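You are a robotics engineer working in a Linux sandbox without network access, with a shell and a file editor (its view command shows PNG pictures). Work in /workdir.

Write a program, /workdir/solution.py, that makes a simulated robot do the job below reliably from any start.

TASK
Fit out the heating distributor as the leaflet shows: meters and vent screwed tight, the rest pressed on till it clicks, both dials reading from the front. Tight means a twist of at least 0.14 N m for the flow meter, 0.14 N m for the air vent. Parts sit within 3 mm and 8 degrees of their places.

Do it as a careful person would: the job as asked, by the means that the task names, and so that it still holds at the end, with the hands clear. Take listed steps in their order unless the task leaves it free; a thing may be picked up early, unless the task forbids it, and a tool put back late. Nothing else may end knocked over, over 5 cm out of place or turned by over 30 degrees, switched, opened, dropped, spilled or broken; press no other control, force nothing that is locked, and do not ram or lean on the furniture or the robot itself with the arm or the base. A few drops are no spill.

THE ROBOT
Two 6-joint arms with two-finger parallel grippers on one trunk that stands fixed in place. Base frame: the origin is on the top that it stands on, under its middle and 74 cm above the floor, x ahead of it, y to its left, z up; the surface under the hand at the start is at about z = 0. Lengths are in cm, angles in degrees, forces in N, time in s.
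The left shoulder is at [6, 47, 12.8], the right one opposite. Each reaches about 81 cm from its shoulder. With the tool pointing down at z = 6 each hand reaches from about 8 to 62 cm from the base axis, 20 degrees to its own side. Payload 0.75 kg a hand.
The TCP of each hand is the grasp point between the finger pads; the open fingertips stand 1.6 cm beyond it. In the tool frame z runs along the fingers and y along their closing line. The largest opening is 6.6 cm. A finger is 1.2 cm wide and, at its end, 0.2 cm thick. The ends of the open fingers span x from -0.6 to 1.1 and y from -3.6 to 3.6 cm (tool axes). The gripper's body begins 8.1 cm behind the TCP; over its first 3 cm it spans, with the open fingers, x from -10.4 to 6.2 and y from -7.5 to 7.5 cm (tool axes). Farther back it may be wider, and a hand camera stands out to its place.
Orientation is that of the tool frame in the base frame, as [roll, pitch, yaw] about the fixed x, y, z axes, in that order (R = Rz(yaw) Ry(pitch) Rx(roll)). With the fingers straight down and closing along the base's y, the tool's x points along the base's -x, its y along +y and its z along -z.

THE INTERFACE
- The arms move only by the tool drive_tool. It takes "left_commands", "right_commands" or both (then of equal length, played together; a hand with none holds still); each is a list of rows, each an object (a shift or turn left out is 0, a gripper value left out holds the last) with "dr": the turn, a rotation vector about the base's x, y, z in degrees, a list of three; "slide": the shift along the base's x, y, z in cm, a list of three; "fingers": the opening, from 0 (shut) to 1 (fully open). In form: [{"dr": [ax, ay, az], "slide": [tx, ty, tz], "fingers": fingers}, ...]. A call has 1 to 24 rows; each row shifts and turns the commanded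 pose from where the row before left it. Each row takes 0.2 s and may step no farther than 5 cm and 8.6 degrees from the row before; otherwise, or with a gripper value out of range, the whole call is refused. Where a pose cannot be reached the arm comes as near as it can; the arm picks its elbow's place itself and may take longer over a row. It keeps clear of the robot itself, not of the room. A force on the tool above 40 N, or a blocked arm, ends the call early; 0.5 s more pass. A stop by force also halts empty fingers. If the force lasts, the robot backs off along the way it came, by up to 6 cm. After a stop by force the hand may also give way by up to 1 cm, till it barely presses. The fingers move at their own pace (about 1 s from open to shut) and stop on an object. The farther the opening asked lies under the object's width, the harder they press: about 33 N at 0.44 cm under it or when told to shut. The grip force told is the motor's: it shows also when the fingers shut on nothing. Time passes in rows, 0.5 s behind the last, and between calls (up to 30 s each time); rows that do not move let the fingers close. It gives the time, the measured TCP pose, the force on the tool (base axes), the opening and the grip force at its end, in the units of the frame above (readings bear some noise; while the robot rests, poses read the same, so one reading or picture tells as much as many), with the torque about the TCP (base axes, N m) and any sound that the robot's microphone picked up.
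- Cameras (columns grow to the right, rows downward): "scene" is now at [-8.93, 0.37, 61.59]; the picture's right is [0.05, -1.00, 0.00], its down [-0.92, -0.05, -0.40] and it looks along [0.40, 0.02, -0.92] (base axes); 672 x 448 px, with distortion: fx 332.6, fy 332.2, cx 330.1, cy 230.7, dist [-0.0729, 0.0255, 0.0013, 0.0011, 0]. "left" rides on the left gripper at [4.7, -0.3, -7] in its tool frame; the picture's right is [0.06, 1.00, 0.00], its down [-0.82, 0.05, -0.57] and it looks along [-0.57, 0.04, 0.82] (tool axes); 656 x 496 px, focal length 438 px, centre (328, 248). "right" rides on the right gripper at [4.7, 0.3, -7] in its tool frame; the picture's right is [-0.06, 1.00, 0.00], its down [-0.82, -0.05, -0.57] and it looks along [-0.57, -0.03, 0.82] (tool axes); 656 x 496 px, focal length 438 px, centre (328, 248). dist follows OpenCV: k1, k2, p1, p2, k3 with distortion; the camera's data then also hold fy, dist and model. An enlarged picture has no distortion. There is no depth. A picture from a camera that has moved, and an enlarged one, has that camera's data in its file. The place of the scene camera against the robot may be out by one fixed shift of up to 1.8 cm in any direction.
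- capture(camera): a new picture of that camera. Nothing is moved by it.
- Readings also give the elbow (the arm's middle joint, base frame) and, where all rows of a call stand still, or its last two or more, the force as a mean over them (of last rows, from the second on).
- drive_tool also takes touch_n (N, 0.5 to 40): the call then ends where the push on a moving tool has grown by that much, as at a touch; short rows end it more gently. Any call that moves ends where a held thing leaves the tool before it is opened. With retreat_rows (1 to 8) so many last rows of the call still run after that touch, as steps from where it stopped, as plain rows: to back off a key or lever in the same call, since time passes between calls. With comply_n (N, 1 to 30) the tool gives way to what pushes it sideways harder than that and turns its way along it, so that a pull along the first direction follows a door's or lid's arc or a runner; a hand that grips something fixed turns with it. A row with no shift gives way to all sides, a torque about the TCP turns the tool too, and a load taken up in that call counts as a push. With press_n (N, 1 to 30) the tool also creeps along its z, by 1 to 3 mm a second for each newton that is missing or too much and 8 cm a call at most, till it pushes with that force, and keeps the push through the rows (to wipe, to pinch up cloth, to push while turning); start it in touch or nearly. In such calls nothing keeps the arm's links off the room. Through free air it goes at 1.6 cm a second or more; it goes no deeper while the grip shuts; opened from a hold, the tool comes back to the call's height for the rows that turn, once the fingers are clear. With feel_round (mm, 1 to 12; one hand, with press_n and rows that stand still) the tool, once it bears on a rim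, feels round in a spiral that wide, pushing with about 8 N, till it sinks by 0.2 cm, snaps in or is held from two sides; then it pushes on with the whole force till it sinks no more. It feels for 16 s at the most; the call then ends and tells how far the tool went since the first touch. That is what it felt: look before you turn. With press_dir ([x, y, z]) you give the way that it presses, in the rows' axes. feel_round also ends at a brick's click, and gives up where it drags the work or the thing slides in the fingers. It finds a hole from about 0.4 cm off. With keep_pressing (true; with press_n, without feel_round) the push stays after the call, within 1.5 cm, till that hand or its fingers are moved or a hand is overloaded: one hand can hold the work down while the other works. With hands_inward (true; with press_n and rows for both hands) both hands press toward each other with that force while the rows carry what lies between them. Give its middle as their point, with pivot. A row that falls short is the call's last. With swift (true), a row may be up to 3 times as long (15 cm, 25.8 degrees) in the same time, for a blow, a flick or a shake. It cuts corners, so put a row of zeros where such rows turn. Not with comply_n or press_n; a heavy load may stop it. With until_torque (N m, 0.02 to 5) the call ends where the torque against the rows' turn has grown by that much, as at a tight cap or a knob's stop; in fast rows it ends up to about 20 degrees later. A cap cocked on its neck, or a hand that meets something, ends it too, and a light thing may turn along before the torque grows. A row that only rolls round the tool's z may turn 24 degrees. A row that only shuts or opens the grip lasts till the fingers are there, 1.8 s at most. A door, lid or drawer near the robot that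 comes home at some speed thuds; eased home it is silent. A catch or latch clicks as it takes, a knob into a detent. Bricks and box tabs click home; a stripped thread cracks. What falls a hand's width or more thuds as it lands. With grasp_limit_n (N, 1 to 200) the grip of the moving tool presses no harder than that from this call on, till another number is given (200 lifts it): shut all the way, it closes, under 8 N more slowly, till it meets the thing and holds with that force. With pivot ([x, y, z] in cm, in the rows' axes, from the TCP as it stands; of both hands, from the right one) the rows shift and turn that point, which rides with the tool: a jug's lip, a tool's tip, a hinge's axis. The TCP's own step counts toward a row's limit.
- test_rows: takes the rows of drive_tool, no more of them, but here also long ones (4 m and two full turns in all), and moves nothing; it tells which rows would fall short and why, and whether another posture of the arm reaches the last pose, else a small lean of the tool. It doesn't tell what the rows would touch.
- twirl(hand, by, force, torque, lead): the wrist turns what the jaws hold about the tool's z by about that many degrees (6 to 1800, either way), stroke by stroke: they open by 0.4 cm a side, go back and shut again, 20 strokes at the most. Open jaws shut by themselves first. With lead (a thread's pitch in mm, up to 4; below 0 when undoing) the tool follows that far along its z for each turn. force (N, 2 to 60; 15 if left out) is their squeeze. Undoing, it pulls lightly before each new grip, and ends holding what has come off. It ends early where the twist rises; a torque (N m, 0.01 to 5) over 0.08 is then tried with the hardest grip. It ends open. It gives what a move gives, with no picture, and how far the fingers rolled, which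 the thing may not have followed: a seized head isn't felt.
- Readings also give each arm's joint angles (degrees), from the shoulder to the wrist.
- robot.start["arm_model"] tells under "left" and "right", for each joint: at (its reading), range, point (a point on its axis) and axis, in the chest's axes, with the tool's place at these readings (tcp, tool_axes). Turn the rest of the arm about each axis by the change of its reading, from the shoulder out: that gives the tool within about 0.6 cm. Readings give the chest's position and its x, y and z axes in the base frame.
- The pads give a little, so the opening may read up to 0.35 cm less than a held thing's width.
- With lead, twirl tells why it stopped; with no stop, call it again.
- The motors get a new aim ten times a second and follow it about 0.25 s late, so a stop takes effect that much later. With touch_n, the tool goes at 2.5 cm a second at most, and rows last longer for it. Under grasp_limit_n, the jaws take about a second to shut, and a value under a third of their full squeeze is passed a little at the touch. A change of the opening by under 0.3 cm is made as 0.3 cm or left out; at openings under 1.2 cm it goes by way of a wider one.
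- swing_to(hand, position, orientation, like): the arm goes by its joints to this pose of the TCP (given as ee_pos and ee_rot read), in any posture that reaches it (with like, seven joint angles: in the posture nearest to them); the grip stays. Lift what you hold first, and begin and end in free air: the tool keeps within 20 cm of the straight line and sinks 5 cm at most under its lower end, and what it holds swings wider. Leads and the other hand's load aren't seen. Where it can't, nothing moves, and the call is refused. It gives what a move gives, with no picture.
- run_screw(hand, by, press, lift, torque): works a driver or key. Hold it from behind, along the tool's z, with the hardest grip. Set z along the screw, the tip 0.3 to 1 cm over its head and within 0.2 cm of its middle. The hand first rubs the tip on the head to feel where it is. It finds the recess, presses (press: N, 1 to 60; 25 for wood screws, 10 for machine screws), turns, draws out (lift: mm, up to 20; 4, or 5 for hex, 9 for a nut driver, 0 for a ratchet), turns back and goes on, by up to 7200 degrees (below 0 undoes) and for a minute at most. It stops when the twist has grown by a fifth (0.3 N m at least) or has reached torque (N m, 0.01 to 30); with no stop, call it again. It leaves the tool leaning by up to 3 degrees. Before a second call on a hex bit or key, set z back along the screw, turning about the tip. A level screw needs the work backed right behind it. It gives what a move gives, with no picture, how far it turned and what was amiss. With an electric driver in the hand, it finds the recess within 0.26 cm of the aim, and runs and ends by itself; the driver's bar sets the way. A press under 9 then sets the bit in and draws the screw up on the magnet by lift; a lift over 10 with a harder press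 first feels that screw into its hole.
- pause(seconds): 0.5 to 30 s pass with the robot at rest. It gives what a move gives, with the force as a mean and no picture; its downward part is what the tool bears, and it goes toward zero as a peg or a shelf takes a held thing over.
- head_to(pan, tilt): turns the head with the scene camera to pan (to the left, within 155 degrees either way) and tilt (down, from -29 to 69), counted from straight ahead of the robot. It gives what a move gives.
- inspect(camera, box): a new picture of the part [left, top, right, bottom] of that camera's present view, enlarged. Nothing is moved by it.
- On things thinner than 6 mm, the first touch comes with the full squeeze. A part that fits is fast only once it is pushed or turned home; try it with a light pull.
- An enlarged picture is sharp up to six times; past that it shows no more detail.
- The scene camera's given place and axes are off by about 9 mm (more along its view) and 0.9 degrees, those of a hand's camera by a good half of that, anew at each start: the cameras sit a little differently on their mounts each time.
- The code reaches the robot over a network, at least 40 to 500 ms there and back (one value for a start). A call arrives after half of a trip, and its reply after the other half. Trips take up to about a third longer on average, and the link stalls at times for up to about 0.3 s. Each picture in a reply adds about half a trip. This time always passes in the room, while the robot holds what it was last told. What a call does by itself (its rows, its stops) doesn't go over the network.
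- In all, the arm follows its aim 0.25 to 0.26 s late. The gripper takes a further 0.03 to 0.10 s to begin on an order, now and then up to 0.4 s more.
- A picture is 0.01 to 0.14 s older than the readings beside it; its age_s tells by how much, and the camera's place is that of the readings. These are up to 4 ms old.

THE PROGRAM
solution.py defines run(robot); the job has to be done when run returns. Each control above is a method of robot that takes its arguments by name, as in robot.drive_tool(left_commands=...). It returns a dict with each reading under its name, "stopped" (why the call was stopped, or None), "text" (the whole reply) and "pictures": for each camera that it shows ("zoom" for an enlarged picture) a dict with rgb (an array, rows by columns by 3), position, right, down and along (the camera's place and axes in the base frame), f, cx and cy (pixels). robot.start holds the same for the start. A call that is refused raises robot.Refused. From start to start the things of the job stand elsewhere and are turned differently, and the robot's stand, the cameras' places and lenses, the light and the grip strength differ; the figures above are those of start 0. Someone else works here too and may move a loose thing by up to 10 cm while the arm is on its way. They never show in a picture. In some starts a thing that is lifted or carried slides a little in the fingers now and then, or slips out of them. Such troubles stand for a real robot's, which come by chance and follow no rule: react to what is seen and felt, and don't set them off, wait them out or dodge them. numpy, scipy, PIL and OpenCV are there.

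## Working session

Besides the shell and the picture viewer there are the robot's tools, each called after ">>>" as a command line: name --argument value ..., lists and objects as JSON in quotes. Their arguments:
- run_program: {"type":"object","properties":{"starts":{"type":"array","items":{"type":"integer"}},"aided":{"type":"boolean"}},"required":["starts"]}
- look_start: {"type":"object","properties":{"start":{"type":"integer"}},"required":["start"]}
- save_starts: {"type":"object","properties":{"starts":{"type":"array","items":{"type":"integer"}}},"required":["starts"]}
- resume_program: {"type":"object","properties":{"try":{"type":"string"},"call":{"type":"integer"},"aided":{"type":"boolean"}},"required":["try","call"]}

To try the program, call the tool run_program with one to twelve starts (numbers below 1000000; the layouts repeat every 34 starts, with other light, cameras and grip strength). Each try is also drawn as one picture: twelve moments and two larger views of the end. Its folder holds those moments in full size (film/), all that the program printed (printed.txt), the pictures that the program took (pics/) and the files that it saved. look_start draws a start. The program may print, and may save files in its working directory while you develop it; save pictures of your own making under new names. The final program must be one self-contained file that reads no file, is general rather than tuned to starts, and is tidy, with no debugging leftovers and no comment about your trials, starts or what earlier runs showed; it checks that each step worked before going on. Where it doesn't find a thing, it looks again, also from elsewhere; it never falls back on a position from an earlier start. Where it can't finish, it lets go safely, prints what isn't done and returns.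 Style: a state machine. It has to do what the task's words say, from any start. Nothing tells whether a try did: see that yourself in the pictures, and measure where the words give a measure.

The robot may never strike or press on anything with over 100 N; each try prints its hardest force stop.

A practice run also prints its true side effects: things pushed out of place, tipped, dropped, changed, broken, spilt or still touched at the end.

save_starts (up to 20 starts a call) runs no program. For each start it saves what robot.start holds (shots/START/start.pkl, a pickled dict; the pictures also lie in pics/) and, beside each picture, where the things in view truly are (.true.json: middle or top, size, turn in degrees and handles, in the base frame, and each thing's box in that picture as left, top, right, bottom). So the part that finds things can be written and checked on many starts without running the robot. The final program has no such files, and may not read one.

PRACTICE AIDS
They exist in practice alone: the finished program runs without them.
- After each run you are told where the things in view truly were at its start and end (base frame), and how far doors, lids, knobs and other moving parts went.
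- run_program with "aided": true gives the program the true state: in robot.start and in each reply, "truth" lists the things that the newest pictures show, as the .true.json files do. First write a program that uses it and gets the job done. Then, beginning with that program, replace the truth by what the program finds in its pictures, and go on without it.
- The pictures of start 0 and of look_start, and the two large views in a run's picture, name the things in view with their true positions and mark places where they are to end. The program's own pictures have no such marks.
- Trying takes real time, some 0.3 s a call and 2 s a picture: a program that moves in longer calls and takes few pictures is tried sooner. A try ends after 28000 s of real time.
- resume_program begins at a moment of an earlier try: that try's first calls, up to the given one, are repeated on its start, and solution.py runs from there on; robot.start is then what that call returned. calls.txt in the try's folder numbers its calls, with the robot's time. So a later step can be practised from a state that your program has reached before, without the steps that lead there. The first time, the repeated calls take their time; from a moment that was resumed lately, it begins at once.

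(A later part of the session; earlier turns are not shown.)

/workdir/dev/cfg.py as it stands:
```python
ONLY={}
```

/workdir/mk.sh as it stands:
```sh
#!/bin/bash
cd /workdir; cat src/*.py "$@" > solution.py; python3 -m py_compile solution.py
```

```bash
cd /workdir && cat src/f_finding.py
```

```text
# ------------------------------------------------------------- finding things

BOARD_COLOUR, TABLE_COLOUR = np.array([150, 128, 102]), np.array([190, 154, 106])
PLAN_CELL, STAMP_CELL, EDGE_WEIGHT = 0.4, 0.25, 4.5
PLAN = grid(np.arange(-8, 72, PLAN_CELL), np.arange(-66, 66, PLAN_CELL))

Sighting = namedtuple("Sighting", "kind pose support agreement share evidence")


def plan_at(height):
    return np.dstack([PLAN, np.full(PLAN.shape[:2], height)])


def paints_of(colours):
    """How much each colour looks like each paint, from 0 to 1."""
    r, g, b = np.moveaxis(np.log(np.maximum(colours, 0) + 12), -1, 0)
    warmth = g - b
    redness = r - g - 0.04 - 0.5 * warmth
    red = ramp(redness, 0.15, 0.35) * ramp(warmth, 0.6, 0.45)
    blue = ramp(warmth, -0.12, -0.25)
    plain = ramp(warmth, 0.18, 0.08) * (1 - blue) * (1 - red)
    black = ramp(g, 4.5, 4.2) * ramp(warmth, 0.35, 0.2) * (1 - blue) * (1 - red)
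    return {"red": red, "blue": blue, "black": black,
            "orange": ramp(redness, 0.06, 0.14) * ramp(warmth, 0.35, 0.5),
            "brass": ramp(warmth, 0.42, 0.55) * ramp(redness, 0.15, 0.08),
            "white": plain * ramp(g, 4.0, 4.7),
            "grey": plain * ramp(g, 3.5, 3.9) * ramp(g, 5.8, 5.4),
            "shaded": 0.3 + 0.7 * np.maximum(plain, black) - 2 * ramp(warmth, -0.2, -0.35),
            "clear": 0.3 + 0.7 * np.maximum(np.maximum(plain, black), red)}


def balance(view, bench, others):
    """Takes out the picture's brightness and colour cast, going by the board and the table."""
    points = view.at_height(grid(*(np.linspace(4, n - 5, 45) for n in view.size)), BOARD_TOP)
    local = place(inverse(bench), points)[..., :2]
    seen = view.bare(points, others) & np.all((local > TABLE_LOW) & (local < TABLE_HIGH), -1)
    board = np.all(np.abs(local) < BOARD_HALF, -1)
    if np.sum(seen & board) > 150:
        seen &= board
    if seen.sum() > 20:
        ratios = view.sample(points) / np.where(board[..., None], BOARD_COLOUR, TABLE_COLOUR)
        ratios = np.log(ratios[seen] + 0.01)
        view.gain *= np.exp(np.median(ratios - ratios[:, 1:2], 0) + np.percentile(ratios[:, 1], 60))


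def find_site(view, marks, yaws):
    """Where on the table a pattern of painted marks fits best, and how well."""
    maps = {(point[2], paint): None for point, paint, _ in marks}
    for height, paint in maps:
        shown = paints_of(view.sample(plan_at(height)))[paint]
        maps[height, paint] = np.pad(cv2.GaussianBlur(shown, (0, 0), 0.8), 120)
    best, (rows, columns) = (0, None), PLAN.shape[:2]
    for yaw in yaws:
        score = np.zeros((rows, columns), np.float32)
        for point, paint, weight in marks:
            i, j = np.round(place(about(2, yaw), point)[:2] / PLAN_CELL).astype(int) + 120
            score += weight * maps[point[2], paint][i:i + rows, j:j + columns]
        if score.max() > best[0]:
            best = score.max(), pose((*PLAN.reshape(-1, 2)[score.argmax()], 0)) @ about(2, yaw)
    return best[1], best[0] / sum(max(weight, 0) for _, _, weight in marks)


def paints_seen(kind, eye, points):
    """The paint and the distance of a part on each line of sight, in the part's own frame; no paint beside it."""
    met = kind.solid.meet(eye, unit(points.reshape(-1, 3) - eye)).reshape(*points.shape[:-1], -1)
    return np.where(np.isfinite(met.min(-1)), kind.solid.paints[met.argmin(-1)], ""), met.min(-1)


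@functools.cache
def stamp_of(kind, slant):
    """A part's paints, a rim round them and the grain of its edges, its axis at this slant to the line of sight."""
    count = 2 * int((kind.solid.size + 0.5) / STAMP_CELL)
    steps = np.arange(-count, count + 1) * STAMP_CELL / 2
    to_part = pose(kind.solid.middle) @ about(1, -slant)
    eye = place(to_part, -40 * Z)
    seen, _ = paints_seen(kind, eye, place(to_part, np.pad(grid(steps, steps), ((0, 0), (0, 0), (0, 1)))))
    rim = cv2.dilate((seen != "").astype(np.uint8), np.ones((7, 7))) > (seen != "")
    points, tangents = kind.solid.edges(eye)
    bare = kind.solid.depth(eye, unit(points - eye)) > length(points - eye) - 0.25
    points, runs = place(inverse(to_part), points[bare]), tangents[bare] @ to_part[:3, :2]
    cells = np.round(points[:, :2] / (1 + points[:, 2:] / 40) / (STAMP_CELL / 2)).astype(int) + count
    edges = np.zeros(seen.shape, complex)
    np.add.at(edges, tuple(cells.T), -EDGE_WEIGHT * (runs @ [1, 1j]) ** 2 / (length(runs) + 0.05))
    layers = np.dstack([*(seen == paint for paint in np.unique(kind.solid.paints)), rim, edges.real, edges.imag])
    return cv2.GaussianBlur(layers.astype(np.float32), (0, 0), 1.0)


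@functools.cache
def resting_axes(kind):
    """Directions that a resting part's axis may have, and how likely each is."""
    found = [(about(2, heading) @ about(1, tilt), weight) for tilts, weight in zip(kind.tilts, (1, 0.9))
             for tilt in tilts
             for heading in np.linspace(0, 360, max(1, round(30 * np.sin(np.radians(tilt)))), endpoint=False)]
    return np.array([frame[:3, 2] for frame, _ in found]), np.array([weight for _, weight in found])


def blobs(view, kinds, bench, others):
    """Places where a kind's telling paint shows, with the kind."""
    if not kinds:
        return
    points = plan_at(2.5)
    local = place(inverse(bench), points)[..., :2]
    wanted = np.all((local > TABLE_LOW + [0, 2]) & (local < TABLE_HIGH - [4, 2]), -1)
    wanted &= length(points - view.eye) < min(view.focal / 8.5, view.eye[2] / 0.45)
    wanted[wanted] = view.bare(points[wanted], others)
    shown = paints_of(view.sample(points))
    wanted = cv2.erode(wanted.astype(np.float32), np.ones((3, 3)))
    for kind in kinds:
        paint, width = shown[kind.paint] * wanted, 0.75 * kind.radius / PLAN_CELL
        near, far = (cv2.GaussianBlur(paint, (0, 0), sigma) for sigma in (width, 2.5 * width))
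        area = (near - far) * 12 * (width * PLAN_CELL) ** 2
        peaks = (area > kind.area) & (area == cv2.dilate(area, np.ones((7, 7))))
        found = list(points[peaks][np.argsort(-area[peaks])][:16])
        for hole in kind.holes:
            point = view.at_height(view.pixels(place(bench, hole + kind.solid.middle)), 2.5)
            if wanted.ravel()[length(points - point).argmin()] and all(length(point - other) > 1.5 for other in found):
                found.append(point)
        yield from ((kind, point) for point in found)


def likely_poses(view, kind, point, others):
    """Poses of a part near a point whose paints and edges match the picture's; their depth is still open."""
    count = int((kind.solid.size + 0.5) / STAMP_CELL)
    points, axes = view.across(point, count * STAMP_CELL + 2, STAMP_CELL)
    colours = view.sample(view.across(point, count * STAMP_CELL + 2, STAMP_CELL / 2)[0])
    shown = paints_of(colours)
    paints = np.dstack([*(2 * shown[paint] - 1 for paint in np.unique(kind.solid.paints)), -0.6 * shown[kind.paint]])
    in_sight = view.shows(points.reshape(-1, 3), others).reshape(*points.shape[:2], 1)
    layers = np.dstack([cv2.pyrDown(paints) * view.bare(points, others)[..., None],
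                        cv2.pyrDown(grain_of(np.log(colours + 25)) * np.float32([-1, 1])) * in_sight])
    directions, weights = resting_axes(kind)
    size, stamps = 2 * count + 1, []
    for direction in directions @ axes:
        matrix = cv2.getRotationMatrix2D((2.0 * count,) * 2, float(bearing(direction)), 0.5) - [0, 0, count]
        stamps.append(cv2.warpAffine(stamp_of(kind, 6 * round(angle(direction, Z) / 6)), matrix, (size, size)))
        stamps[-1][..., -2:] = stamps[-1][..., -2:] @ about(2, -2 * bearing(direction))[:2, :2]
    windows = np.lib.stride_tricks.sliding_window_view(layers, stamps[0].shape)
    scores = windows.reshape(-1, stamps[0].size) @ np.reshape(stamps, (len(stamps), -1)).T * STAMP_CELL ** 2
    middles = points[count:-count, count:-count].reshape(-1, 3)[scores.argmax(0)]
    scores, found = scores.max(0) * weights, []
    least = max(kind.area, 0.7 * scores.max())
    count, apart = (6, 13) if kind.height < 2 else (3, 25)
    while len(found) < count:
        best = np.argmax(scores if found else scores * (weights == 1))
        if scores[best] > least:
            found.append(along_axis(middles[best], directions[best]) @ pose(-kind.solid.middle))
            scores[angle(directions, directions[best]) < (apart if len(found) > 1 else 10)] = 0
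        elif scores.max() > least:
            weights = np.ones_like(weights)
        else:
            break
    return found


def at_rest(view, kind, frame, bench, ground):
    """A pose slid along the line of sight to where the part lies on the ground or stands in a rack's hole."""
    ray = unit(place(frame, kind.solid.middle) - view.eye)
    down, steps, drops = ray / -ray[2], np.arange(-4, 4, 0.25), []
    for margin in (-0.2, -0.8):
        room = ground.headroom(place(frame, kind.solid.skin(0.5)) + steps[:, None, None] * down, margin)
        landings = (steps + np.minimum(room, 0.25))[:-1][(room[:-1] >= 0) & (room[1:] < 0)]
        drops += [drop for drop in landings if all(abs(drop - other) > 0.4 for other in drops)]
    for hole in kind.holes:
        aside = length(np.cross(place(bench, hole + kind.solid.middle) - view.eye, ray))
        if angle(frame[:3, 2], Z) < 15 and aside < 0.8:
            drops.append(frame[2, 3] - hole[2])
    return [shifted(frame, drop * down) for drop in drops]


def judged(view, kind, fit, others, in_front=False):
    """A fit with how much of the part shows and how well the paints agree.

    Unless it is known to be `in_front` of them, it gets no credit for pixels that other bodies may fill.
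    """
    points, _ = view.across(place(fit.pose, kind.solid.middle), kind.solid.size, 0.2)
    to_part = inverse(fit.pose)
    paints, depths = paints_seen(kind, place(to_part, view.eye), place(to_part, points))
    seen = paints != ""
    whole = seen.sum()
    points[seen] = view.eye + unit(points[seen] - view.eye) * depths[seen, None]
    seen[seen] = view.shows(points[seen], others)
    if not in_front:
        seen[seen] = view.bare(points[seen], [body for body in others if body.solid is not LEAFLET])
    shown = paints_of(view.sample(points))
    agreed = sum(shown[paint][seen & (paints == paint)].sum() for paint in np.unique(kind.solid.paints))
    agreement = agreed / max(seen.sum(), 1)
    evidence = seen.sum() * 0.04 * max(2 * agreement - 1, 0.1) * fit.support
    return Sighting(kind, fit.pose, fit.support, agreement, seen.sum() / max(whole, 1), evidence)


def oddness(kind, frame):
    """How many degrees a part's tilt is from the usual ones."""
    return np.abs(np.subtract(kind.tilts[0], angle(frame[:3, 2], Z))).min()


def quality(sighting):
    odd = np.interp(oddness(sighting.kind, sighting.pose), (4, 12, 90), (0, 0.04, 0.15))
    return sighting.support + sighting.agreement - 0.5 * (1 - sighting.share) - odd


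def believable(sighting):
    return sighting.share > 0.3 and sighting.support > 0.52 and quality(sighting) > 1.25


def recognisable(sighting):
    """Whether a part is there that was expected to be. Clear edges make up for paints in shadow or glare.

    From the side, the white heads take on the colour of the table, so their edges alone will do.
    """
    agreement = max(sighting.agreement, 0.55 * (sighting.kind is ACTUATOR))
    return sighting.share > 0.2 and sighting.support > 0.48 and 2 * sighting.support + agreement > 1.7


def merit(sighting):
    return sighting.evidence * max(quality(sighting) - 0.8, 0.05)


def fit_at_rest(view, kind, frame, swings, bench, ground, others):
    """Fits a resting part that may swing from this pose by so many degrees about x, y and z."""
    coarse, prior = max(2.0, 0.22 * view.scale(frame[:3, 3])), certainty([0.5, 0.5, 0.2, *swings])
    frame = view.refine(kind.solid, frame, prior, others, widths=coarse * np.array([1, 0.7, 0.45])).pose
    frame = min(at_rest(view, kind, frame, bench, ground), key=lambda rest: abs(rest[2, 3] - frame[2, 3]),
                default=frame)
    return view.refine(kind.solid, frame, prior, others, widths=(0.35 * coarse + 0.7, 1, 1))


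def sight(view, kind, point, bench, ground, others):
    """The best explanation of a blob as a part of this kind."""
    found = []
    for guess in likely_poses(view, kind, point, others):
        swing = 3 if angle(guess[:3, 2], Z) < 1 else 7
        for frame in at_rest(view, kind, guess, bench, ground):
            fits = [fit_at_rest(view, kind, frame, [swing] * 3, bench, ground, others)]
            if oddness(kind, guess) < 1 and oddness(kind, fits[0].pose) > 4:
                fits.append(fit_at_rest(view, kind, frame, [0.3, 0.3, swing], bench, ground, others))
            for fit in fits:
                odd = oddness(kind, fit.pose)
                edge_on = abs(angle(fit.pose[:3, 2], point - view.eye) - 90) < min(25, odd / 3)
                if odd > 12 and np.ptp(ground.height(place(fit.pose, kind.solid.skin(0.5)), 0.4)) < 0.1:
                    fit = fit._replace(support=0.85 * fit.support)
                if not (kind is RING and edge_on):
                    found.append(judged(view, kind, fit, others))
    return max(filter(believable, found), key=merit, default=None)


def find_parts(view, kinds, bench, ground, others):
    """Parts in a view, the plainest first, each accounting for pixels that none before it has."""
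    taken, others = [], list(others)
    for group in ((METER, VENT, COLLAR, ACTUATOR, RED_DIAL, BLUE_DIAL), (RING, COLLAR, ACTUATOR)):
        found = [sight(view, kind, point, bench, ground, others)
                 for kind, point in blobs(view, [kind for kind in group if kind in kinds], bench, others)]
        for sighting in sorted(filter(None, found), key=merit, reverse=True):
            if believable(judged(view, sighting.kind, sighting, others)):
                taken.append(sighting)
                others.append(Body(sighting.kind.solid, sighting.pose))
    return taken


def faced(view, kind, frame, others=()):
    """A dial's pose turned so that y points to the top of its print, or None if that can't be read."""
    bearings, radii = np.arange(0, 360, 2.0), np.arange(0.15, 1.3, 0.05)
    points = place(frame, radii[:, None, None] * about(2, bearings)[:, :3, 0] + Z * kind.height)
    if angle(frame[:3, 2], view.eye - points[0, 0]) > 68 or view.bare(points, others).mean() < 0.93:
        return None
    ink = -np.log(view.sample(points) + 12)
    ink -= np.percentile(ink, 30, axis=1, keepdims=True)
    stroke = np.sum(ink[radii < 0.72].mean(2) * radii[radii < 0.72, None], 0)
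    needle = bearings[stroke.argmax()]
    if stroke[np.abs(wrap(bearings - needle)) > 40].max() > 0.75 * stroke.max():
        return None
    numbers = ink[radii > 0.8].mean((0, 2)) * (np.abs(wrap(bearings - needle)) > 30)
    phase = np.degrees(np.angle(np.sum(numbers * np.exp(6j * np.radians(bearings - needle))))) / 6
    return frame @ about(2, needle + phase - NEEDLE) if abs(phase) < 15 else None
```

```bash
cd /workdir && cat src/b_models.py; cat runs/035_start22/printed.txt runs/035_start25/printed.txt runs/035_start23/printed.txt | cut -c1-150
```

```text
# -------------------------------------------------------------------- models

FULL_OPENING, FINGERTIP = 6.6, 1.55
FINGER_CORNERS = np.array([(-0.1, 0, 1.55), (0.8, 0, 1.55), (-0.1, 0.15, 1.55), (0.8, 0.15, 1.55),
                           (-2.2, 0.45, -4.7), (1.9, 0.45, -4.7), (-2.2, 0.9, -4.7), (1.9, 3.6, -4.7)])
KNUCKLE_CORNERS = np.array([(2.15, 0.4, -4.1), (2.15, 3.5, -4.1), (2.75, 0.45, -4.6), (2.75, 4.0, -4.6),
                            (2.75, 0.45, -8.1), (2.75, 4.2, -8.1), (1.2, 0.45, -8.1), (1.2, 4.2, -8.1),
                            (1.2, 0.4, -4.1), (1.2, 3.5, -4.1)])
FINGER_BLOCKS = {side: [Block(corners * [1, side, 1]) for corners in (FINGER_CORNERS, KNUCKLE_CORNERS)]
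                 for side in (1, -1)}
OPEN_FINGER_EDGES = Wire([(np.multiply(a, [1, side, 1]), np.multiply(b, [1, side, 1]))
                          for side in (1, -1) for a, b in [((0.77, 3.263, 1.538), (-0.07, 3.263, 1.538)),
                                                           ((-0.128, 3.27, 1.447), (-1.51, 3.596, -3.0)),
                                                           ((0.972, 3.237, 1.428), (1.896, 5.059, -3.0))]], 0.06)


HAND_BLOCKS = [box((-3.2, 3.2), (-7.5, 7.5), (-12, -8.1)),      # the rails that the fingers run on
               box((-10.4, 0), (-3.2, 3.2), (-14, -8.1)),       # a bracket
               box((2.8, 7.0), (-2.8, 2.8), (-11, -5.8)),       # the camera
               box((-3.5, 3.5), (-3.5, 3.5), (-23, -12))]       # the wrist

# The robot's stands: the post of the head and the two arms' bases.
POST = box((-14, 2.5), (-2.5, 2.5), (0, 70))
STANDS = [box((-20, 5.5), (-5.5, 5.5), (0, 3))]
for _y in (47, -47):
    STANDS += [Block([(x, _y + y, z) for x, y in ((16.2, 6), (10, 12), (-20, 12), (16.2, -6), (10, -12), (-20, -12))
                      for z in (0, 2.5)]), box((-20, 13), (_y - 7.5, _y + 7.5), (0, 16))]


def finger_bodies(tool, opening):
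    return [Body(block, tool @ pose(Y * side * opening / 2)) for side in (1, -1) for block in FINGER_BLOCKS[side]]


# The distributor's frame: x along the bars away from the dials, y toward the red bar, z from the table.
BAR_Y, BAR_Z, PORT_TOP, VALVE_SHOULDER, SOCKET_TOP = 3.6, 5.8, 9.08, 8.08, 9.8
CIRCUIT_X, VENT_X, SOCKET_X = (-7.1, -1.6, 3.9, 9.4), 14.8, -12.8


def painted(paint, *corners):
    return [(radius, height, paint) for radius, height in corners]


def drum(paint, radius, low, high):
    return painted(paint, (0, low), (radius, low), (radius, high), (0, high))


def distributor_solid():
    pieces, rough = [], []
    for y, colour in ((BAR_Y, "red"), (-BAR_Y, "blue")):
        bar = (0, y, BAR_Z)
        pieces.append((bar, X, [(1.7, -14.48, "brass"), (1.7, -11.48, colour), (1.7, -10.8, "brass"),
                                (1.7, 16.33, "brass"), (0, 16.33, "brass")]))
        pieces += [(bar, X, drum("grey", 1.87, x - 0.68, x + 0.68)) for x in (-9.79, 12.1)]
        pieces.append(((SOCKET_X, y, 0), Z, painted(colour, (1.1, BAR_Z), (1.1, SOCKET_TOP), (0.58, SOCKET_TOP),
                                                    (0.43, SOCKET_TOP - 0.12), (0, SOCKET_TOP - 0.12))))
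        rough.append((bar, X, drum("grey", 2.1, -16.4, -14.55)))
    port = painted("brass", (1.59, BAR_Z), (1.59, PORT_TOP), (0.84, PORT_TOP), (0.69, PORT_TOP - 0.15),
                   (0, PORT_TOP - 0.15))
    valve = painted("brass", (1.48, BAR_Z), (1.48, VALVE_SHOULDER), (1.0, VALVE_SHOULDER), (1.0, 9.12),
                    (0.85, 9.28), (0, 9.28))
    pieces += [((x, BAR_Y, 0), Z, port) for x in (*CIRCUIT_X, VENT_X)]
    pieces += [((x, -BAR_Y, 0), Z, valve) for x in CIRCUIT_X]
    return Lathe(pieces, rough, spacing=0.25)


DISTRIBUTOR = distributor_solid()
DISTRIBUTOR_FEET = [box((-11, 13.3), (-5, 5), (0, 4.5)),
                    *(box((x - 1.1, x + 1.1), (-7.3, 7.3), (0, 1.5)) for x in (-9.79, 12.1))]
DISTRIBUTOR_MARKS = ([((x, y, BAR_Z + 0.8), "brass", 1) for x in np.arange(-8, 16.5, 2) for y in (BAR_Y, -BAR_Y)]
                     + [((SOCKET_X, BAR_Y, 9), "red", 5), ((SOCKET_X, -BAR_Y, 9), "blue", 5)])

# The bench is the board with its rails and racks. Its frame lies on the table under the
# board's middle, with x toward the leaflet.
BOARD_TOP, BOARD_HALF = 1.2, np.array([14.8, 43.05])
RACK_X, RAIL_Y, RAIL_TOP = 9.47, 42.68, 1.9
BENCH = framework([box((-14.8, 14.8), (-43.05, 43.05), (0, BOARD_TOP)),
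                   box((-14.8, 14.8), (42.3, 43.05), (BOARD_TOP, RAIL_TOP)),
                   box((-14.8, 14.8), (-43.05, -42.3), (BOARD_TOP, RAIL_TOP)),
                   box((7.78, 11.16), (19.73, 40.55), (BOARD_TOP, 2.65)),
                   box((7.78, 11.16), (-39.53, -21.0), (BOARD_TOP, 3.48))], 0.5)
BENCH_MARKS = [((x, y, RAIL_TOP), "orange", 1) for x in np.linspace(-14.4, 14.4, 17) for y in (RAIL_Y, -RAIL_Y)]
TABLE_LOW, TABLE_HIGH = np.array([-42, -60]), np.array([40, 60])

# The leaflet leans back on a wedge behind the board. Its frame lies where its face would meet the table.
SLOPE, LEAFLET_HALF = np.tan(np.radians(30)), 21.05
LEAFLET = Block([(x, side * LEAFLET_HALF, z) for side in (1, -1)
                 for x, z in ((0.3, 0), (0.3, 0.5), (26.2 * SLOPE, 26.2), (17, 26.2), (17, 0))])
LEAFLET_STEPS = [box((z * SLOPE + 0.1, 17), (-LEAFLET_HALF, LEAFLET_HALF), (0, z + 0.4)) for z in np.arange(0, 26, 0.4)]
LEAFLET_CORNERS = [(z * SLOPE, side * LEAFLET_HALF, z) for side, z in ((1, 16), (1, 0.5), (-1, 0.5), (-1, 16))]
LEAFLET_EDGES = Wire(zip(LEAFLET_CORNERS, LEAFLET_CORNERS[1:]), 0.4)
LEAFLET_MARKS = [mark for white, inset in ((1, 0.5), (-1, -0.5)) for mark in
                 [((0.3 + inset, y, 0.5), "white", white) for y in range(-20, 21, 4)]
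                 + [((z * SLOPE, side * (LEAFLET_HALF - inset), z), "white", 2 * white)
                    for z in (3, 8) for side in (1, -1)]]


Grip = namedtuple("Grip", "height depth offset floor")
# The pads take a part's axis at `height`, their tips reaching `depth` past that point,
# which lies at `offset` along the tool's x. No fingertip comes lower on the part than `floor`.


@dataclass(eq=False)
class Kind:
    """A kind of part. Its frame has z along its axis and the origin at its lower end when fitted."""
    name: str
    profile: list
    grip: Grip
    seats: list             # its origin when home, in the distributor's frame
    entry: float            # how far over home it must be to clear its seat,
    mouth: float            # to begin its close fit,
    perch: float            # and at most, when it rests in its seat before it is driven home
    paint: str              # the paint that gives it away, and the least area of it that shows
    area: float
    tilts: tuple            # how it may come to rest, the usual ways first
    holes: tuple = ()       # its origin when it stands in a rack, in the bench's frame
    tread: tuple = ()       # the radius and the height at which fingertips can press on it
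    spares: tuple = ()      # heights and depths of poorer grips, for where the usual one has no room
    neck: float = 0.0       # the radius of a slimmer length that it can be held by

    def __post_init__(self):
        self.solid = Lathe([((0, 0, 0), Z, self.profile)], spacing=0.12)
        self.radius, self.height = np.array([corner[:2] for corner in self.profile]).max(0)


def dial_kind(colour, y):
    profile = (painted("grey", (0, 0), (0.4, 0)) + painted(colour, (0.4, 2.0), (2.0, 2.0), (2.0, 3.25))
               + painted("white", (1.72, 3.38), (0, 3.38)))
    return Kind(colour + " dial", profile, Grip(2.6, 0.6, 0.15, 1.0), [(SOCKET_X, y, SOCKET_TOP - 2.0)],
                entry=2.0, mouth=2.0, perch=0.9, paint=colour, area=0.8,
                tilts=((0, 51, 180), (15, 32, 70, 90, 110, 160)), holes=[(RACK_X, y, 1.48) for y in (-30.3, -23.4)],
                spares=((2.6, 0.35),))


HOOP_TILTS = (0,), (15, 30, 45, 60, 88)
STEM = painted("brass", (0, 0), (0.46, 0), (0.61, 0.15))
METER = Kind("flow meter",
             STEM + painted("black", (0.61, 1.22), (1.17, 1.22), (1.17, 3.27), (1.02, 3.43))
             + painted("clear", (0.69, 3.43), (0.69, 6.6), (0.5, 6.8), (0, 6.8)),
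             Grip(2.45, 0.6, 0.15, 1.5), [(x, BAR_Y, PORT_TOP - 1.22) for x in CIRCUIT_X],
             entry=1.22, mouth=1.22, perch=0.75, paint="black", area=1.5,
             tilts=((0, 92), (75, 108)), holes=[(RACK_X, 21.73 + 5.6 * k, 1.42) for k in range(4)],
             spares=((2.45, 0.35), (1.7, 0.4), (4.5, 0.4), (6.0, 0.4)), neck=0.69)
VENT = Kind("air vent",
            STEM + painted("brass", (0.61, 1.22), (1.38, 1.22), (1.38, 5.0), (1.18, 5.2))
            + painted("black", (0.5, 5.2), (0.5, 5.9), (0, 5.9)),
            Grip(3.3, 0.8, 0.15, 1.5), [(VENT_X, BAR_Y, PORT_TOP - 1.22)],
            entry=1.22, mouth=1.22, perch=0.75, paint="brass", area=2.0,
            tilts=((0, 90), (75, 105)), holes=[(RACK_X, -37.17, 2.24)], spares=((3.3, 0.4), (1.9, 0.4), (4.4, 0.4)))
COLLAR = Kind("lock collar",
              painted("red", (1.25, 0), (1.7, 0), (1.7, 1.23), (1.35, 1.27), (1.25, 1.16), (1.25, 0)),
              Grip(0.7, 0.38, 0.25, 0.32), [(x, BAR_Y, PORT_TOP) for x in CIRCUIT_X],
              entry=5.7, mouth=2.15, perch=0.6, paint="red", area=0.9, tilts=HOOP_TILTS, tread=(1.4, 1.27))
RING = Kind("adaptor ring",
            painted("grey", (1.04, 0), (1.61, 0), (1.61, 0.88), (1.49, 1.01), (1.16, 1.01), (1.04, 0.88), (1.04, 0)),
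            Grip(0.6, 0.34, 0.25, 0.26), [(x, -BAR_Y, VALVE_SHOULDER) for x in CIRCUIT_X],
            entry=1.75, mouth=1.2, perch=0.5, paint="grey", area=0.9, tilts=HOOP_TILTS, tread=(1.22, 1.01))
ACTUATOR = Kind("actuator head",
                painted("shaded", (0, 1.72), (1.09, 1.72), (1.09, 0.88), (1.66, 0.88), (1.66, 0.16))
                + painted("white", (2.0, 0)) + painted("shaded", (2.0, 4.5), (1.7, 4.8))
                + painted("blue", (0.9, 4.8), (0.9, 5.03), (0, 5.03)),
                Grip(2.6, 0.9, 0.2, 1.0), [(x, -BAR_Y, VALVE_SHOULDER + 0.16) for x in CIRCUIT_X],
                entry=1.6, mouth=0.88, perch=0.45, paint="white", area=3.5, tilts=((0, 90, 180), (18, 72, 108, 162)),
                tread=(1.25, 4.8), spares=((2.6, 0.45), (1.0, 0.45), (4.0, 0.45)))
RED_DIAL, BLUE_DIAL = dial_kind("red", BAR_Y), dial_kind("blue", -BAR_Y)
DIALS, THREADED, HOOPS = (RED_DIAL, BLUE_DIAL), (METER, VENT), (COLLAR, RING)
TURNED = THREADED + DIALS
RESTS_ON = {COLLAR: METER, ACTUATOR: RING}
NEEDLE = 150       # the bearing, on an upright dial, of the number that its needle points to
KINDS = (METER, VENT, COLLAR, RING, ACTUATOR, RED_DIAL, BLUE_DIAL)      # in the leaflet's order


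# ------------------------------------------------------------------- terrain

class Terrain:
    """A map of how high things stand."""

    CELL, CORNER, SHAPE = 0.2, np.array([-24, -72]), np.array([520, 720])

    def __init__(self, bodies):
        self.heights = np.zeros(self.SHAPE, np.float32)
        blocks = [place(frame, solid.corners) for solid, frame in bodies if isinstance(solid, Block)]
        for corners in sorted(blocks, key=lambda corners: corners[:, 2].max()):
            outline = cv2.convexHull(((corners[:, :2] - self.CORNER) / self.CELL - 0.5).astype(np.float32))
            cv2.fillConvexPoly(self.heights, np.round(outline[..., ::-1] * 16).astype(np.int32),
                               corners[:, 2].max(), shift=4)
        for solid, frame in bodies:
            if isinstance(solid, Lathe):
                points = place(frame, solid.skin(0.14))
                np.maximum.at(self.heights.ravel(), self.cells(points), points[:, 2].astype(np.float32))
        self.layers = {0: self.heights}

    def cells(self, points):
        i, j = (np.clip(((points[..., k] - self.CORNER[k]) / self.CELL).astype(int), 0, self.SHAPE[k] - 1)
                for k in (0, 1))
        return i * self.SHAPE[1] + j

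    def height(self, points, margin=0.0):
        """The greatest height within a margin round each point; with a margin below 0, the least."""
        steps = round(margin / self.CELL)
        if steps not in self.layers:
            disc = cv2.getStructuringElement(cv2.MORPH_ELLIPSE, (2 * abs(steps) + 1,) * 2)
            self.layers[steps] = (cv2.dilate if steps > 0 else cv2.erode)(self.heights, disc)
        return self.layers[steps].ravel()[self.cells(points)]

    def headroom(self, points, margin=0.0):
        return (points[..., 2] - self.height(points, margin)).min(-1)


pick: the flow meter isn't where it was
pick: something is in the fingers' way
pick: something is in the fingers' way
pick: something is in the fingers' way
pick: something is in the fingers' way
pick: something is in the fingers' way
pick: something is in the fingers' way
pick: something is in the fingers' way
pick: something is in the fingers' way
pick: something is in the fingers' way
pick: something is in the fingers' way
The distributor is fitted out.
pick: the lock collar isn't where it was
pick: something is in the fingers' way
pick: something is in the fingers' way
pick: something is in the fingers' way
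pick: something is in the fingers' way
pick: something is in the fingers' way
The distributor is fitted out.
Not done: blue dial 1
```

```bash
cd /workdir && ./mk.sh dev/hook.py
```

```text
(no output)
```

>>> run_program --starts '[17,22,25]' --aided true

```text
start 17: the program ran to its end; ended at 3465 s after 2659 calls; force stops 19, the hardest at 65 N; side effects: none; picture: runs/036_start17/film.png
truly, at the start (base frame, cm): heating distributor middle [31.5, 5.6, 5.5], turned -90.0 degrees; flow meter middle [42.0, 43.5, 4.8], turned -90.0 degrees; flow meter middle [42.0, 37.9, 4.8], turned -90.0 degrees; flow meter middle [42.0, 32.3, 4.8], turned -90.0 degrees; flow meter middle [42.0, 26.7, 4.8], turned -90.0 degrees; air vent middle [42.0, -32.2, 5.2], turned -90.0 degrees; lock collar middle [37.0, 28.7, 1.9], turned 22.0 degrees; lock collar middle [31.6, 28.7, 1.9], turned 7.0 degrees; lock collar middle [48.0, 40.7, 1.5], turned -74.0 degrees; lock collar middle [26.5, 27.5, 1.9], turned 21.0 degrees; adaptor ring middle [37.2, 40.7, 1.8], turned -61.0 degrees; adaptor ring middle [29.2, 35.5, 1.8], turned 42.0 degrees; adaptor ring middle [13.6, 33.5, 0.6], turned 38.0 degrees; adaptor ring middle [18.3, 45.6, 1.8], turned -135.0 degrees; actuator head middle [45.7, 3.1, 3.2], turned -84.0 degrees; actuator head middle [58.2, -23.0, 2.0], turned 175.0 degrees
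truly, at the end (base frame, cm): heating distributor middle [31.5, 5.7, 5.5], turned -90.0 degrees; flow meter middle [35.1, 1.9, 11.2], turned 171.0 degrees; flow meter middle [35.1, -3.6, 11.2], turned -116.0 degrees; flow meter middle [35.1, 12.9, 11.2], turned -127.0 degrees; flow meter middle [35.1, 7.4, 11.2], turned -98.0 degrees; air vent middle [35.1, -9.0, 10.8], turned -63.0 degrees; lock collar middle [35.1, -3.6, 9.7], turned -51.0 degrees; lock collar middle [35.1, 1.9, 9.7], turned 144.0 degrees; lock collar middle [35.1, 12.9, 9.7], turned 112.0 degrees; lock collar middle [35.1, 7.4, 9.7], turned 6.0 degrees; adaptor ring middle [18.3, 45.7, 1.8], turned -135.0 degrees; actuator head middle [31.4, 6.2, 7.1], turned -156.0 degrees; actuator head middle [27.9, 7.4, 10.8], turned 16.0 degrees; actuator head middle [27.9, 1.9, 10.8], turned 131.0 degrees; actuator head middle [27.9, -3.6, 10.8], turned 89.0 degrees; red thermometer middle [35.2, 18.6, 9.5], turned -90.0 degrees
 in the fingers' way
pick: something is in the fingers' way
pick: something is in the fingers' way
pick: something is in the fingers' way
pick: something is in the fingers' way
pick: something is in the fingers' way
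pick: something is in the fingers' way
pick: something is in the fingers' way
pick: something is in the fingers' way
pick: something is in the fingers' way
pick: something is in the fingers' way
pick: something is in the fingers' way
pick: something is in the fingers' way
pick: something is in the fingers' way
pick: something is in the fingers' way
pick: something is in the fingers' way
pick: something is in the fingers' way
pick: something is in the fingers' way
pick: something is in the fingers' way
pick: something is in the fingers' way
pick: something is in the fingers' way
pick: something is in the fingers' way
pick: something is in the fingers' way
approach: no way to take hold of this actuator head
approach: no way to take hold of this actuator head
approach: no way to take hold of this actuator head
approach: no way to take hold of this actuator head
perch: the actuator head doesn't go into its seat
press_on_top: stopped in row 3 (left hand): the force on the tool passed its limit at 40 N (the readings are from after the stop) (hand on the robot's body); the commanded pose is now the measured one
press_on_top: stopped in row 3 (left hand): the force on the tool passed its limit at 40 N (the readings are from after the stop) (hand on the robot's body); the commanded pose is now the measured one
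press_on_top: stopped in row 3 (left hand): the force on the tool passed its limit at 65 N (the readings are from after the stop) (hand on the robot's body); the commanded pose is now the measured one
pick: something is in the fingers' way
pick: something is in the fingers' way
pick: something is in the fingers' way
pick: something is in the fingers' way
pick: something is in the fingers' way
pick: something is in the fingers' way
pick: something is in the fingers' way
pick: something is in the fingers' way
pick: something is in the fingers' way
pick: something is in the fingers' way
pick: something is in the fingers' way
pick: something is in the fingers' way
pick: something is in the fingers' way
pick: something is in the fingers' way
pick: something is in the fingers' way
pick: something is in the fingers' way
pick: something is in the fingers' way
pick: something is in the fingers' way
Not done: adaptor ring 1, adaptor ring 3, actuator head 1

start 22: the program ran to its end; ended at 1864 s after 1261 calls; force stops 1, the hardest at 40 N; side effects: none; picture: runs/036_start22/film.png
truly, at the start (base frame, cm): heating distributor middle [31.5, -4.4, 5.5], turned -90.0 degrees; flow meter middle [42.2, 40.0, 1.2], turned 71.0 degrees; flow meter middle [42.0, 27.9, 4.8], turned -90.0 degrees; flow meter middle [42.0, 22.3, 4.8], turned -90.0 degrees; flow meter middle [42.9, 11.3, 2.4], turned 161.0 degrees; air vent middle [42.0, -42.2, 5.2], turned -90.0 degrees; lock collar middle [48.3, 25.4, 1.4], turned 171.0 degrees; lock collar middle [35.3, 25.3, 1.9], turned -90.0 degrees; lock collar middle [32.5, 33.9, 1.9], turned 3.0 degrees; lock collar middle [48.4, 32.4, 1.4], turned 62.0 degrees; adaptor ring middle [28.7, 25.3, 1.8], turned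 -90.0 degrees; adaptor ring middle [30.8, 40.2, 0.6], turned 137.0 degrees; adaptor ring middle [10.2, 19.8, 0.6], turned 65.0 degrees; adaptor ring middle [23.0, 33.3, 1.8], turned 85.0 degrees; actuator head middle [44.6, -18.0, 3.2], turned 173.0 degrees; actuator head middle [35.4, -40.9, 3.2], turned -60.0 degrees
truly, at the end (base frame, cm): heating distributor middle [31.5, -4.4, 5.5], turned -90.0 degrees; flow meter middle [35.1, 2.8, 11.2], turned 55.0 degrees; flow meter middle [35.1, -2.7, 11.2], turned 165.0 degrees; flow meter middle [35.1, -8.2, 11.2], turned -131.0 degrees; flow meter middle [35.1, -13.7, 11.2], turned 159.0 degrees; air vent middle [35.1, -19.1, 10.8], turned -52.0 degrees; lock collar middle [35.1, 2.8, 9.7], turned 103.0 degrees; lock collar middle [35.1, -8.2, 9.7], turned -147.0 degrees; lock collar middle [35.1, -13.7, 9.7], turned -71.0 degrees; lock collar middle [35.1, -2.7, 9.7], turned 45.0 degrees; actuator head middle [27.9, 2.8, 10.8], turned -131.0 degrees; actuator head middle [27.9, -2.7, 10.8], turned -151.0 degrees; actuator head middle [27.9, -8.2, 10.8], turned -101.0 degrees; actuator head middle [27.9, -13.7, 10.8], turned -161.0 degrees; red thermometer middle [35.1, 8.5, 9.5], turned -90.0 degrees; blue thermometer middle [27.9, 8.5, 9.5], turned -90.0 degrees
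pick: something is in the fingers' way
pick: something is in the fingers' way
pick: something is in the fingers' way
pick: something is in the fingers' way
pick: something is in the fingers' way
pick: something is in the fingers' way
pick: something is in the fingers' way
pick: something is in the fingers' way
pick: something is in the fingers' way
pick: something is in the fingers' way
pick: something is in the fingers' way
pick: something is in the fingers' way
pick: something is in the fingers' way
pick: something is in the fingers' way
pick: something is in the fingers' way
The distributor is fitted out.

start 25: the program ran to its end; ended at 1773 s after 1030 calls; force stops 0; side effects: none; picture: runs/036_start25/film.png
truly, at the start (base frame, cm): heating distributor middle [31.5, -4.4, 5.5], turned -90.0 degrees; flow meter middle [42.0, 33.5, 4.8], turned -90.0 degrees; flow meter middle [42.0, 27.9, 4.8], turned -90.0 degrees; flow meter middle [42.0, 22.3, 4.8], turned -90.0 degrees; flow meter middle [42.0, 16.7, 4.8], turned -90.0 degrees; air vent middle [42.0, -42.2, 5.2], turned -90.0 degrees; lock collar middle [47.8, 20.5, 1.6], turned 49.0 degrees; lock collar middle [35.8, 20.5, 1.9], turned -128.0 degrees; lock collar middle [48.1, 26.9, 1.5], turned 50.0 degrees; lock collar middle [29.0, 22.3, 1.9], turned -134.0 degrees; adaptor ring middle [36.9, 31.2, 1.8], turned 105.0 degrees; adaptor ring middle [28.2, 28.6, 1.8], turned 121.0 degrees; adaptor ring middle [13.5, 23.4, 0.6], turned 116.0 degrees; adaptor ring middle [17.1, 30.7, 1.4], turned -72.0 degrees; actuator head middle [43.7, -8.3, 3.2], turned 125.0 degrees; actuator head middle [31.8, -38.3, 3.2], turned 137.0 degrees
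truly, at the end (base frame, cm): heating distributor middle [31.5, -4.4, 5.5], turned -90.0 degrees; flow meter middle [35.1, -13.7, 11.2], turned 12.0 degrees; flow meter middle [35.1, -2.7, 11.2], turned -156.0 degrees; flow meter middle [35.1, -8.2, 11.2], turned 175.0 degrees; flow meter middle [35.1, 2.8, 11.2], turned -6.0 degrees; air vent middle [35.1, -19.1, 10.8], turned -57.0 degrees; lock collar middle [35.1, 2.8, 9.7], turned -22.0 degrees; lock collar middle [35.1, -8.2, 9.7], turned 176.0 degrees; lock collar middle [35.1, -2.7, 9.7], turned 37.0 degrees; lock collar middle [35.1, -13.7, 9.7], turned 178.0 degrees; actuator head middle [27.9, 2.8, 10.8], turned 79.0 degrees; actuator head middle [27.9, -2.7, 10.8], turned -147.0 degrees; actuator head middle [27.9, -8.2, 10.8], turned -167.0 degrees; actuator head middle [27.9, -13.7, 10.8], turned -144.0 degrees; red thermometer middle [35.1, 8.5, 9.5], turned -90.0 degrees; blue thermometer middle [27.9, 8.5, 9.5], turned -90.0 degrees
pick: something is in the fingers' way
pick: something is in the fingers' way
pick: something is in the fingers' way
pick: something is in the fingers' way
carry: stopped in row 11 (right hand): the held thing left the tool; the commanded pose is now the measured one
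pick: something is in the fingers' way
The distributor is fitted out.
```

```bash
cd /workdir; ls -la --time-style=full-iso runs/036_start*/log.txt runs/036_start*/v00[01]*.jpg | cut -c30- | head -12; W=170 ./L 36 22 | grep -n "MISHAP" | head -20
```

```text
20 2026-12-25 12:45:12.878544095 +0000 runs/036_start17/log.txt
17 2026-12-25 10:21:48.634132758 +0000 runs/036_start17/v0010.jpg
51 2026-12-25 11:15:03.159058095 +0000 runs/036_start22/log.txt
50 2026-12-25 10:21:49.941622478 +0000 runs/036_start22/v0010.jpg
10 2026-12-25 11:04:52.734143933 +0000 runs/036_start25/log.txt
18 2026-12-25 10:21:49.725235745 +0000 runs/036_start25/v0010.jpg
598:MISHAP #788 pick something is in the fingers' way
608:MISHAP #798 pick something is in the fingers' way
618:MISHAP #807 pick something is in the fingers' way
628:MISHAP #817 pick something is in the fingers' way
638:MISHAP #827 pick something is in the fingers' way
649:MISHAP #845 pick something is in the fingers' way
659:MISHAP #863 pick something is in the fingers' way
671:MISHAP #881 pick something is in the fingers' way
682:MISHAP #899 pick something is in the fingers' way
691:MISHAP #917 pick something is in the fingers' way
701:MISHAP #935 pick something is in the fingers' way
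713:MISHAP #955 pick something is in the fingers' way
724:MISHAP #973 pick something is in the fingers' way
735:MISHAP #991 pick something is in the fingers' way
745:MISHAP #1009 pick something is in the fingers' way
```

```bash
cd /workdir && W=150 ./L 36 17 | grep "MISHAP" | awk '{print $2,$3,$4,$5,$6}' | tr '\n' ';' | sed 's/pick something is in/PW/g' | cut -c1-3000
```

```text
#482 pick the lock collar;#492 pick the lock collar;#501 PW;#619 PW;#630 PW;#671 PW;#687 PW;#701 PW;#710 PW;#719 PW;#740 PW;#760 PW;#778 PW;#796 PW;#817 PW;#841 PW;#859 PW;#877 PW;#897 PW;#918 PW;#938 PW;#959 PW;#981 PW;#999 PW;#1020 PW;#1040 PW;#1536 approach no way to;#1574 approach no way to;#1594 approach no way to;#1773 approach no way to;#1857 perch the actuator head;#1947 press_on_top stopped in row;#1953 press_on_top stopped in row;#1959 press_on_top stopped in row;#2167 PW;#2179 PW;#2197 PW;#2215 PW;#2235 PW;#2253 PW;#2273 PW;#2291 PW;#2309 PW;#2330 PW;#2350 PW;#2368 PW;#2386 PW;#2404 PW;#2425 PW;#2443 PW;#2461 PW;#2479 PW;
```

```bash
cd /workdir && W=170 ./L 36 22 776 846; echo ....; W=170 ./L 36 22 1005 1035 | head -30
```

```text
 down #777 [0.14 0.06 0.42] F [6.3, 12.5, 18.1] T [-0.57, 0.04, 0.01] w 2.51/0
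 #778 drive_tool heard: snap
 push -12.0 [0.07 -0.02 0.12 0.08 -0.49 0.1] F [5.7, 13.6, 26.2] T [-0.25, 0.22, -0.04] w 2.51/0
 spot #781 True sup 0.67 agr 0.89 shr 1.00 n1 moved [0.01 -0.03 0.12] 0 tilt 0 seat [0.04 0.01 0.12] TRUE [-0.01 0.12 -0.05] tilt 0 yaw -151.0 z [8.2, 13.3]
CHOOSE #781 t1255 cpu97 ('actuator head', 1) right sb0.0
APPROACH #781 t1255 cpu98 ('actuator head', 2) right sb0.0 at [20.7 -43.14 3.21] tilt 90 cost 8.6 right slant 18 open 5.1 elbow 148
 spot #783 True sup 0.63 agr 0.90 shr 0.96 n2 moved [0.12 0.17 0.13] 2 tilt 88 
PICK #783 t1259 cpu98 ('actuator head', 2) right sb0.0 at [20.82 -42.98 3.34] tilt 88 cost 8.2 right slant 16 open 5.1 elbow 148
 spot #785 True sup 0.59 agr 0.92 shr 1.00 n1 moved [-0.09 -0.02 -0.] 1 tilt 89 
 #786 drive_tool right hand out of reach, approached as far as the arm can: row 2 (row 2: the arm would meet the robot's body; short by 0.7 cm and 0.0 degrees)
 #787 drive_tool right hand out of reach, approached as far as the arm can: row 1 (row 1: the arm would meet the robot's body; short by 0.4 cm and 0.0 degrees)
 #788 drive_tool right hand out of reach, approached as far as the arm can: row 1 (row 1: the arm would meet the robot's body; short by 0.7 cm and 0.0 degrees)
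MISHAP #788 pick something is in the fingers' way
RECOVER #788 t1264 cpu98 ('actuator head', 2) right sb1.0
CHOOSE #790 t1266 cpu98 ('actuator head', 2) right sb1.0
APPROACH #790 t1266 cpu98 ('actuator head', 2) right sb1.0 at [20.73 -43. 3.33] tilt 89 cost 8.7 right slant 15 open 5.1 elbow 148
 spot #793 True sup 0.70 agr 0.96 shr 1.00 n2 moved [-0.03 -0.04 -0.] 1 tilt 90 
PICK #793 t1273 cpu99 ('actuator head', 2) right sb1.0 at [20.7 -43.04 3.33] tilt 90 cost 8.4 right slant 14 open 5.1 elbow 148
 spot #795 True sup 0.60 agr 0.95 shr 1.00 n1 moved [0.01 0.02 0.03] 0 tilt 90 
 #796 drive_tool right hand out of reach, approached as far as the arm can: row 2 (row 2: the arm would meet the robot's body; short by 0.4 cm and 0.0 degrees)
 #797 drive_tool right hand out of reach, approached as far as the arm can: row 1 (row 1: the arm would meet the robot's body; short by 1.1 cm and 0.0 degrees)
 #798 drive_tool right hand out of reach, approached as far as the arm can: row 1 (row 1: the arm would meet the robot's body; short by 0.6 cm and 0.0 degrees)
MISHAP #798 pick something is in the fingers' way
RECOVER #798 t1278 cpu99 ('actuator head', 2) right sb2.0
CHOOSE #800 t1280 cpu99 ('actuator head', 2) right sb2.0
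APPROACH #800 t1280 cpu101 ('actuator head', 2) right sb2.0 at [20.71 -43.02 3.35] tilt 90 cost 9.4 right slant 14 open 5.1 elbow 148
 spot #802 True sup 0.70 agr 0.96 shr 1.00 n2 moved [-0. -0. -0.02] 0 tilt 90 
PICK #802 t1283 cpu101 ('actuator head', 2) right sb2.0 at [20.71 -43.02 3.34] tilt 90 cost 9.4 right slant 14 open 5.1 elbow 148
 spot #804 True sup 0.60 agr 0.95 shr 1.00 n1 moved [0.03 -0. 0.02] 0 tilt 90 
 #805 drive_tool right hand out of reach, approached as far as the arm can: row 2 (row 2: the arm would meet the robot's body; short by 0.4 cm and 0.0 degrees)
 #806 drive_tool right hand out of reach, approached as far as the arm can: row 1 (row 1: the arm would meet the robot's body; short by 1.2 cm and 0.0 degrees)
 #807 drive_tool right hand out of reach, approached as far as the arm can: row 1 (row 1: the arm would meet the robot's body; short by 0.6 cm and 0.0 degrees)
MISHAP #807 pick something is in the fingers' way
RECOVER #807 t1287 cpu101 ('actuator head', 2) right sb3.0
CHOOSE #809 t1290 cpu101 ('actuator head', 2) right sb3.0
APPROACH #809 t1290 cpu103 ('actuator head', 2) right sb3.0 at [20.74 -43.02 3.36] tilt 90 cost 9.6 right slant 18 open 5.1 elbow 147
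 spot #812 True sup 0.63 agr 0.90 shr 0.98 n2 moved [-0.03 0.05 -0.05] 2 tilt 88 
PICK #812 t1298 cpu103 ('actuator head', 2) right sb3.0 at [20.71 -42.97 3.31] tilt 88 cost 9.2 right slant 16 open 5.1 elbow 148
 spot #814 True sup 0.59 agr 0.92 shr 1.00 n1 moved [0.02 -0.02 0.03] 1 tilt 89 
 #815 drive_tool right hand out of reach, approached as far as the arm can: row 2 (row 2: the arm would meet the robot's body; short by 0.7 cm and 1.0 degrees)
 #816 drive_tool right hand out of reach, approached as far as the arm can: row 1 (row 1: the arm would meet the robot's body; short by 0.4 cm and 0.0 degrees)
 #817 drive_tool right hand out of reach, approached as far as the arm can: row 1 (row 1: the arm would meet the robot's body; short by 0.7 cm and 0.0 degrees)
MISHAP #817 pick something is in the fingers' way
RECOVER #817 t1303 cpu103 ('actuator head', 2) right sb4.0
CHOOSE #819 t1305 cpu103 ('actuator head', 2) right sb4.0
APPROACH #819 t1305 cpu105 ('actuator head', 2) right sb4.0 at [20.73 -43. 3.34] tilt 89 cost 9.8 right slant 27 open 5.1 elbow 145
 spot #822 True sup 0.64 agr 0.83 shr 0.99 n2 moved [-0.03 -0.05 -0.02] 1 tilt 90 
PICK #822 t1313 cpu105 ('actuator head', 2) right sb4.0 at [20.7 -43.05 3.32] tilt 90 cost 10.1 right slant 25 open 5.1 elbow 145
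 spot #824 True sup 0.64 agr 0.76 shr 1.00 n1 moved [0.03 0.03 0.03] 0 tilt 90 
 #825 drive_tool right hand out of reach, approached as far as the arm can: row 2 (row 2: the arm would meet the robot's body; short by 0.8 cm and 0.0 degrees)
 #826 drive_tool right hand out of reach, approached as far as the arm can: row 1 (row 1: the arm would meet the robot's body; short by 0.4 cm and 0.0 degrees)
 #827 drive_tool right hand out of reach, approached as far as the arm can: row 1 (row 1: the arm would meet the robot's body; short by 0.8 cm and 0.0 degrees)
MISHAP #827 pick something is in the fingers' way
RECOVER #827 t1318 cpu105 ('actuator head', 2) right sb5.0
 survey scene [0, 0, 0, 0, 2, 1, 1] missing [0, 0, 0, 0, 0, 0, 0]
CHOOSE #838 t1324 cpu108 ('actuator head', 2) right sb5.0
APPROACH #838 t1324 cpu110 ('actuator head', 2) right sb5.0 at [20.67 -43.09 3.21] tilt 90 cost 10.4 right slant 25 open 5.1 elbow 145
 spot #840 True sup 0.75 agr 0.86 shr 1.00 n2 moved [0.08 0.09 0.17] 1 tilt 89 
PICK #840 t1334 cpu110 ('actuator head', 2) right sb5.0 at [20.74 -43. 3.38] tilt 89 cost 10.2 right slant 24 open 5.1 elbow 145
 spot #842 True sup 0.77 agr 0.86 shr 1.00 n1 moved [-0. -0.01 -0.03] 0 tilt 90 
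 #843 drive_tool right hand out of reach, approached as far as the arm can: row 2 (row 2: the arm would meet the robot's body; short by 1.0 cm and 0.0 degrees)
 #844 drive_tool right hand out of reach, approached as far as the arm can: row 1 (row 1: the arm would meet the robot's body; short by 0.4 cm and 0.0 degrees)
 #845 drive_tool right hand out of reach, approached as far as the arm can: row 1 (row 1: the arm would meet the robot's body; short by 0.8 cm and 0.0 degrees)
MISHAP #845 pick something is in the fingers' way
RECOVER #845 t1338 cpu110 ('actuator head', 2) right sb6.0
....
 spot #1006 True sup 0.75 agr 0.99 shr 1.00 n1 moved [-0.02 0.01 -0.04] 0 tilt 89 
 #1008 drive_tool right hand out of reach, approached as far as the arm can: row 1 (row 1: the arm would meet the robot's body; short by 0.7 cm and 0.0 degrees)
MISHAP #1009 pick something is in the fingers' way
RECOVER #1009 t1526 cpu152 ('actuator head', 2) right sb15.0
 spot #1020 True sup 0.78 agr 0.95 shr 1.00 n1 moved [-0.15 -0. -0.04] 1 tilt 90 
 survey scene [0, 0, 0, 0, 2, 1, 1] missing [0, 0, 0, 0, 0, 0, 0]
CHOOSE #1020 t1533 cpu154 ('actuator head', 2) right sb15.0
APPROACH #1020 t1533 cpu155 ('actuator head', 2) right sb15.0 at [20.61 -43.02 3.31] tilt 90 cost 12.8 right slant 35 open 5.1 elbow 148
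 spot #1022 True sup 0.64 agr 0.93 shr 0.93 n2 moved [0.1 0.12 -0.01] 2 tilt 89 
PICK #1022 t1541 cpu155 ('actuator head', 2) right sb15.0 at [20.71 -42.9 3.31] tilt 89 cost 12.4 right slant 36 open 5.1 elbow 148
 spot #1024 True sup 0.57 agr 0.91 shr 1.00 n1 moved [0.05 -0.08 0.04] 0 tilt 89 
 #1026 drive_tool right hand out of reach, approached as far as the arm can: row 1 (row 1: the arm would meet the robot's body; short by 0.6 cm and 0.0 degrees)
 settle 3 [-0.21 0.31 -0.36]
 shut #1031 tool moved [-0.14 -0.08 0.04] F [-1.1, 1.0, -3.2] T [-0.12, -0.19, -0.12] w 3.91/31
 hold #1033 True sup 0.61 agr 0.79 shr 1.00 n8 moved [0.07 -0.01 0.08] turn 1.6 grip [0.18 -0.01 1.24] w 3.91 
CARRY #1033 t1551 cpu157 ('actuator head', 2) right sb15.0
```

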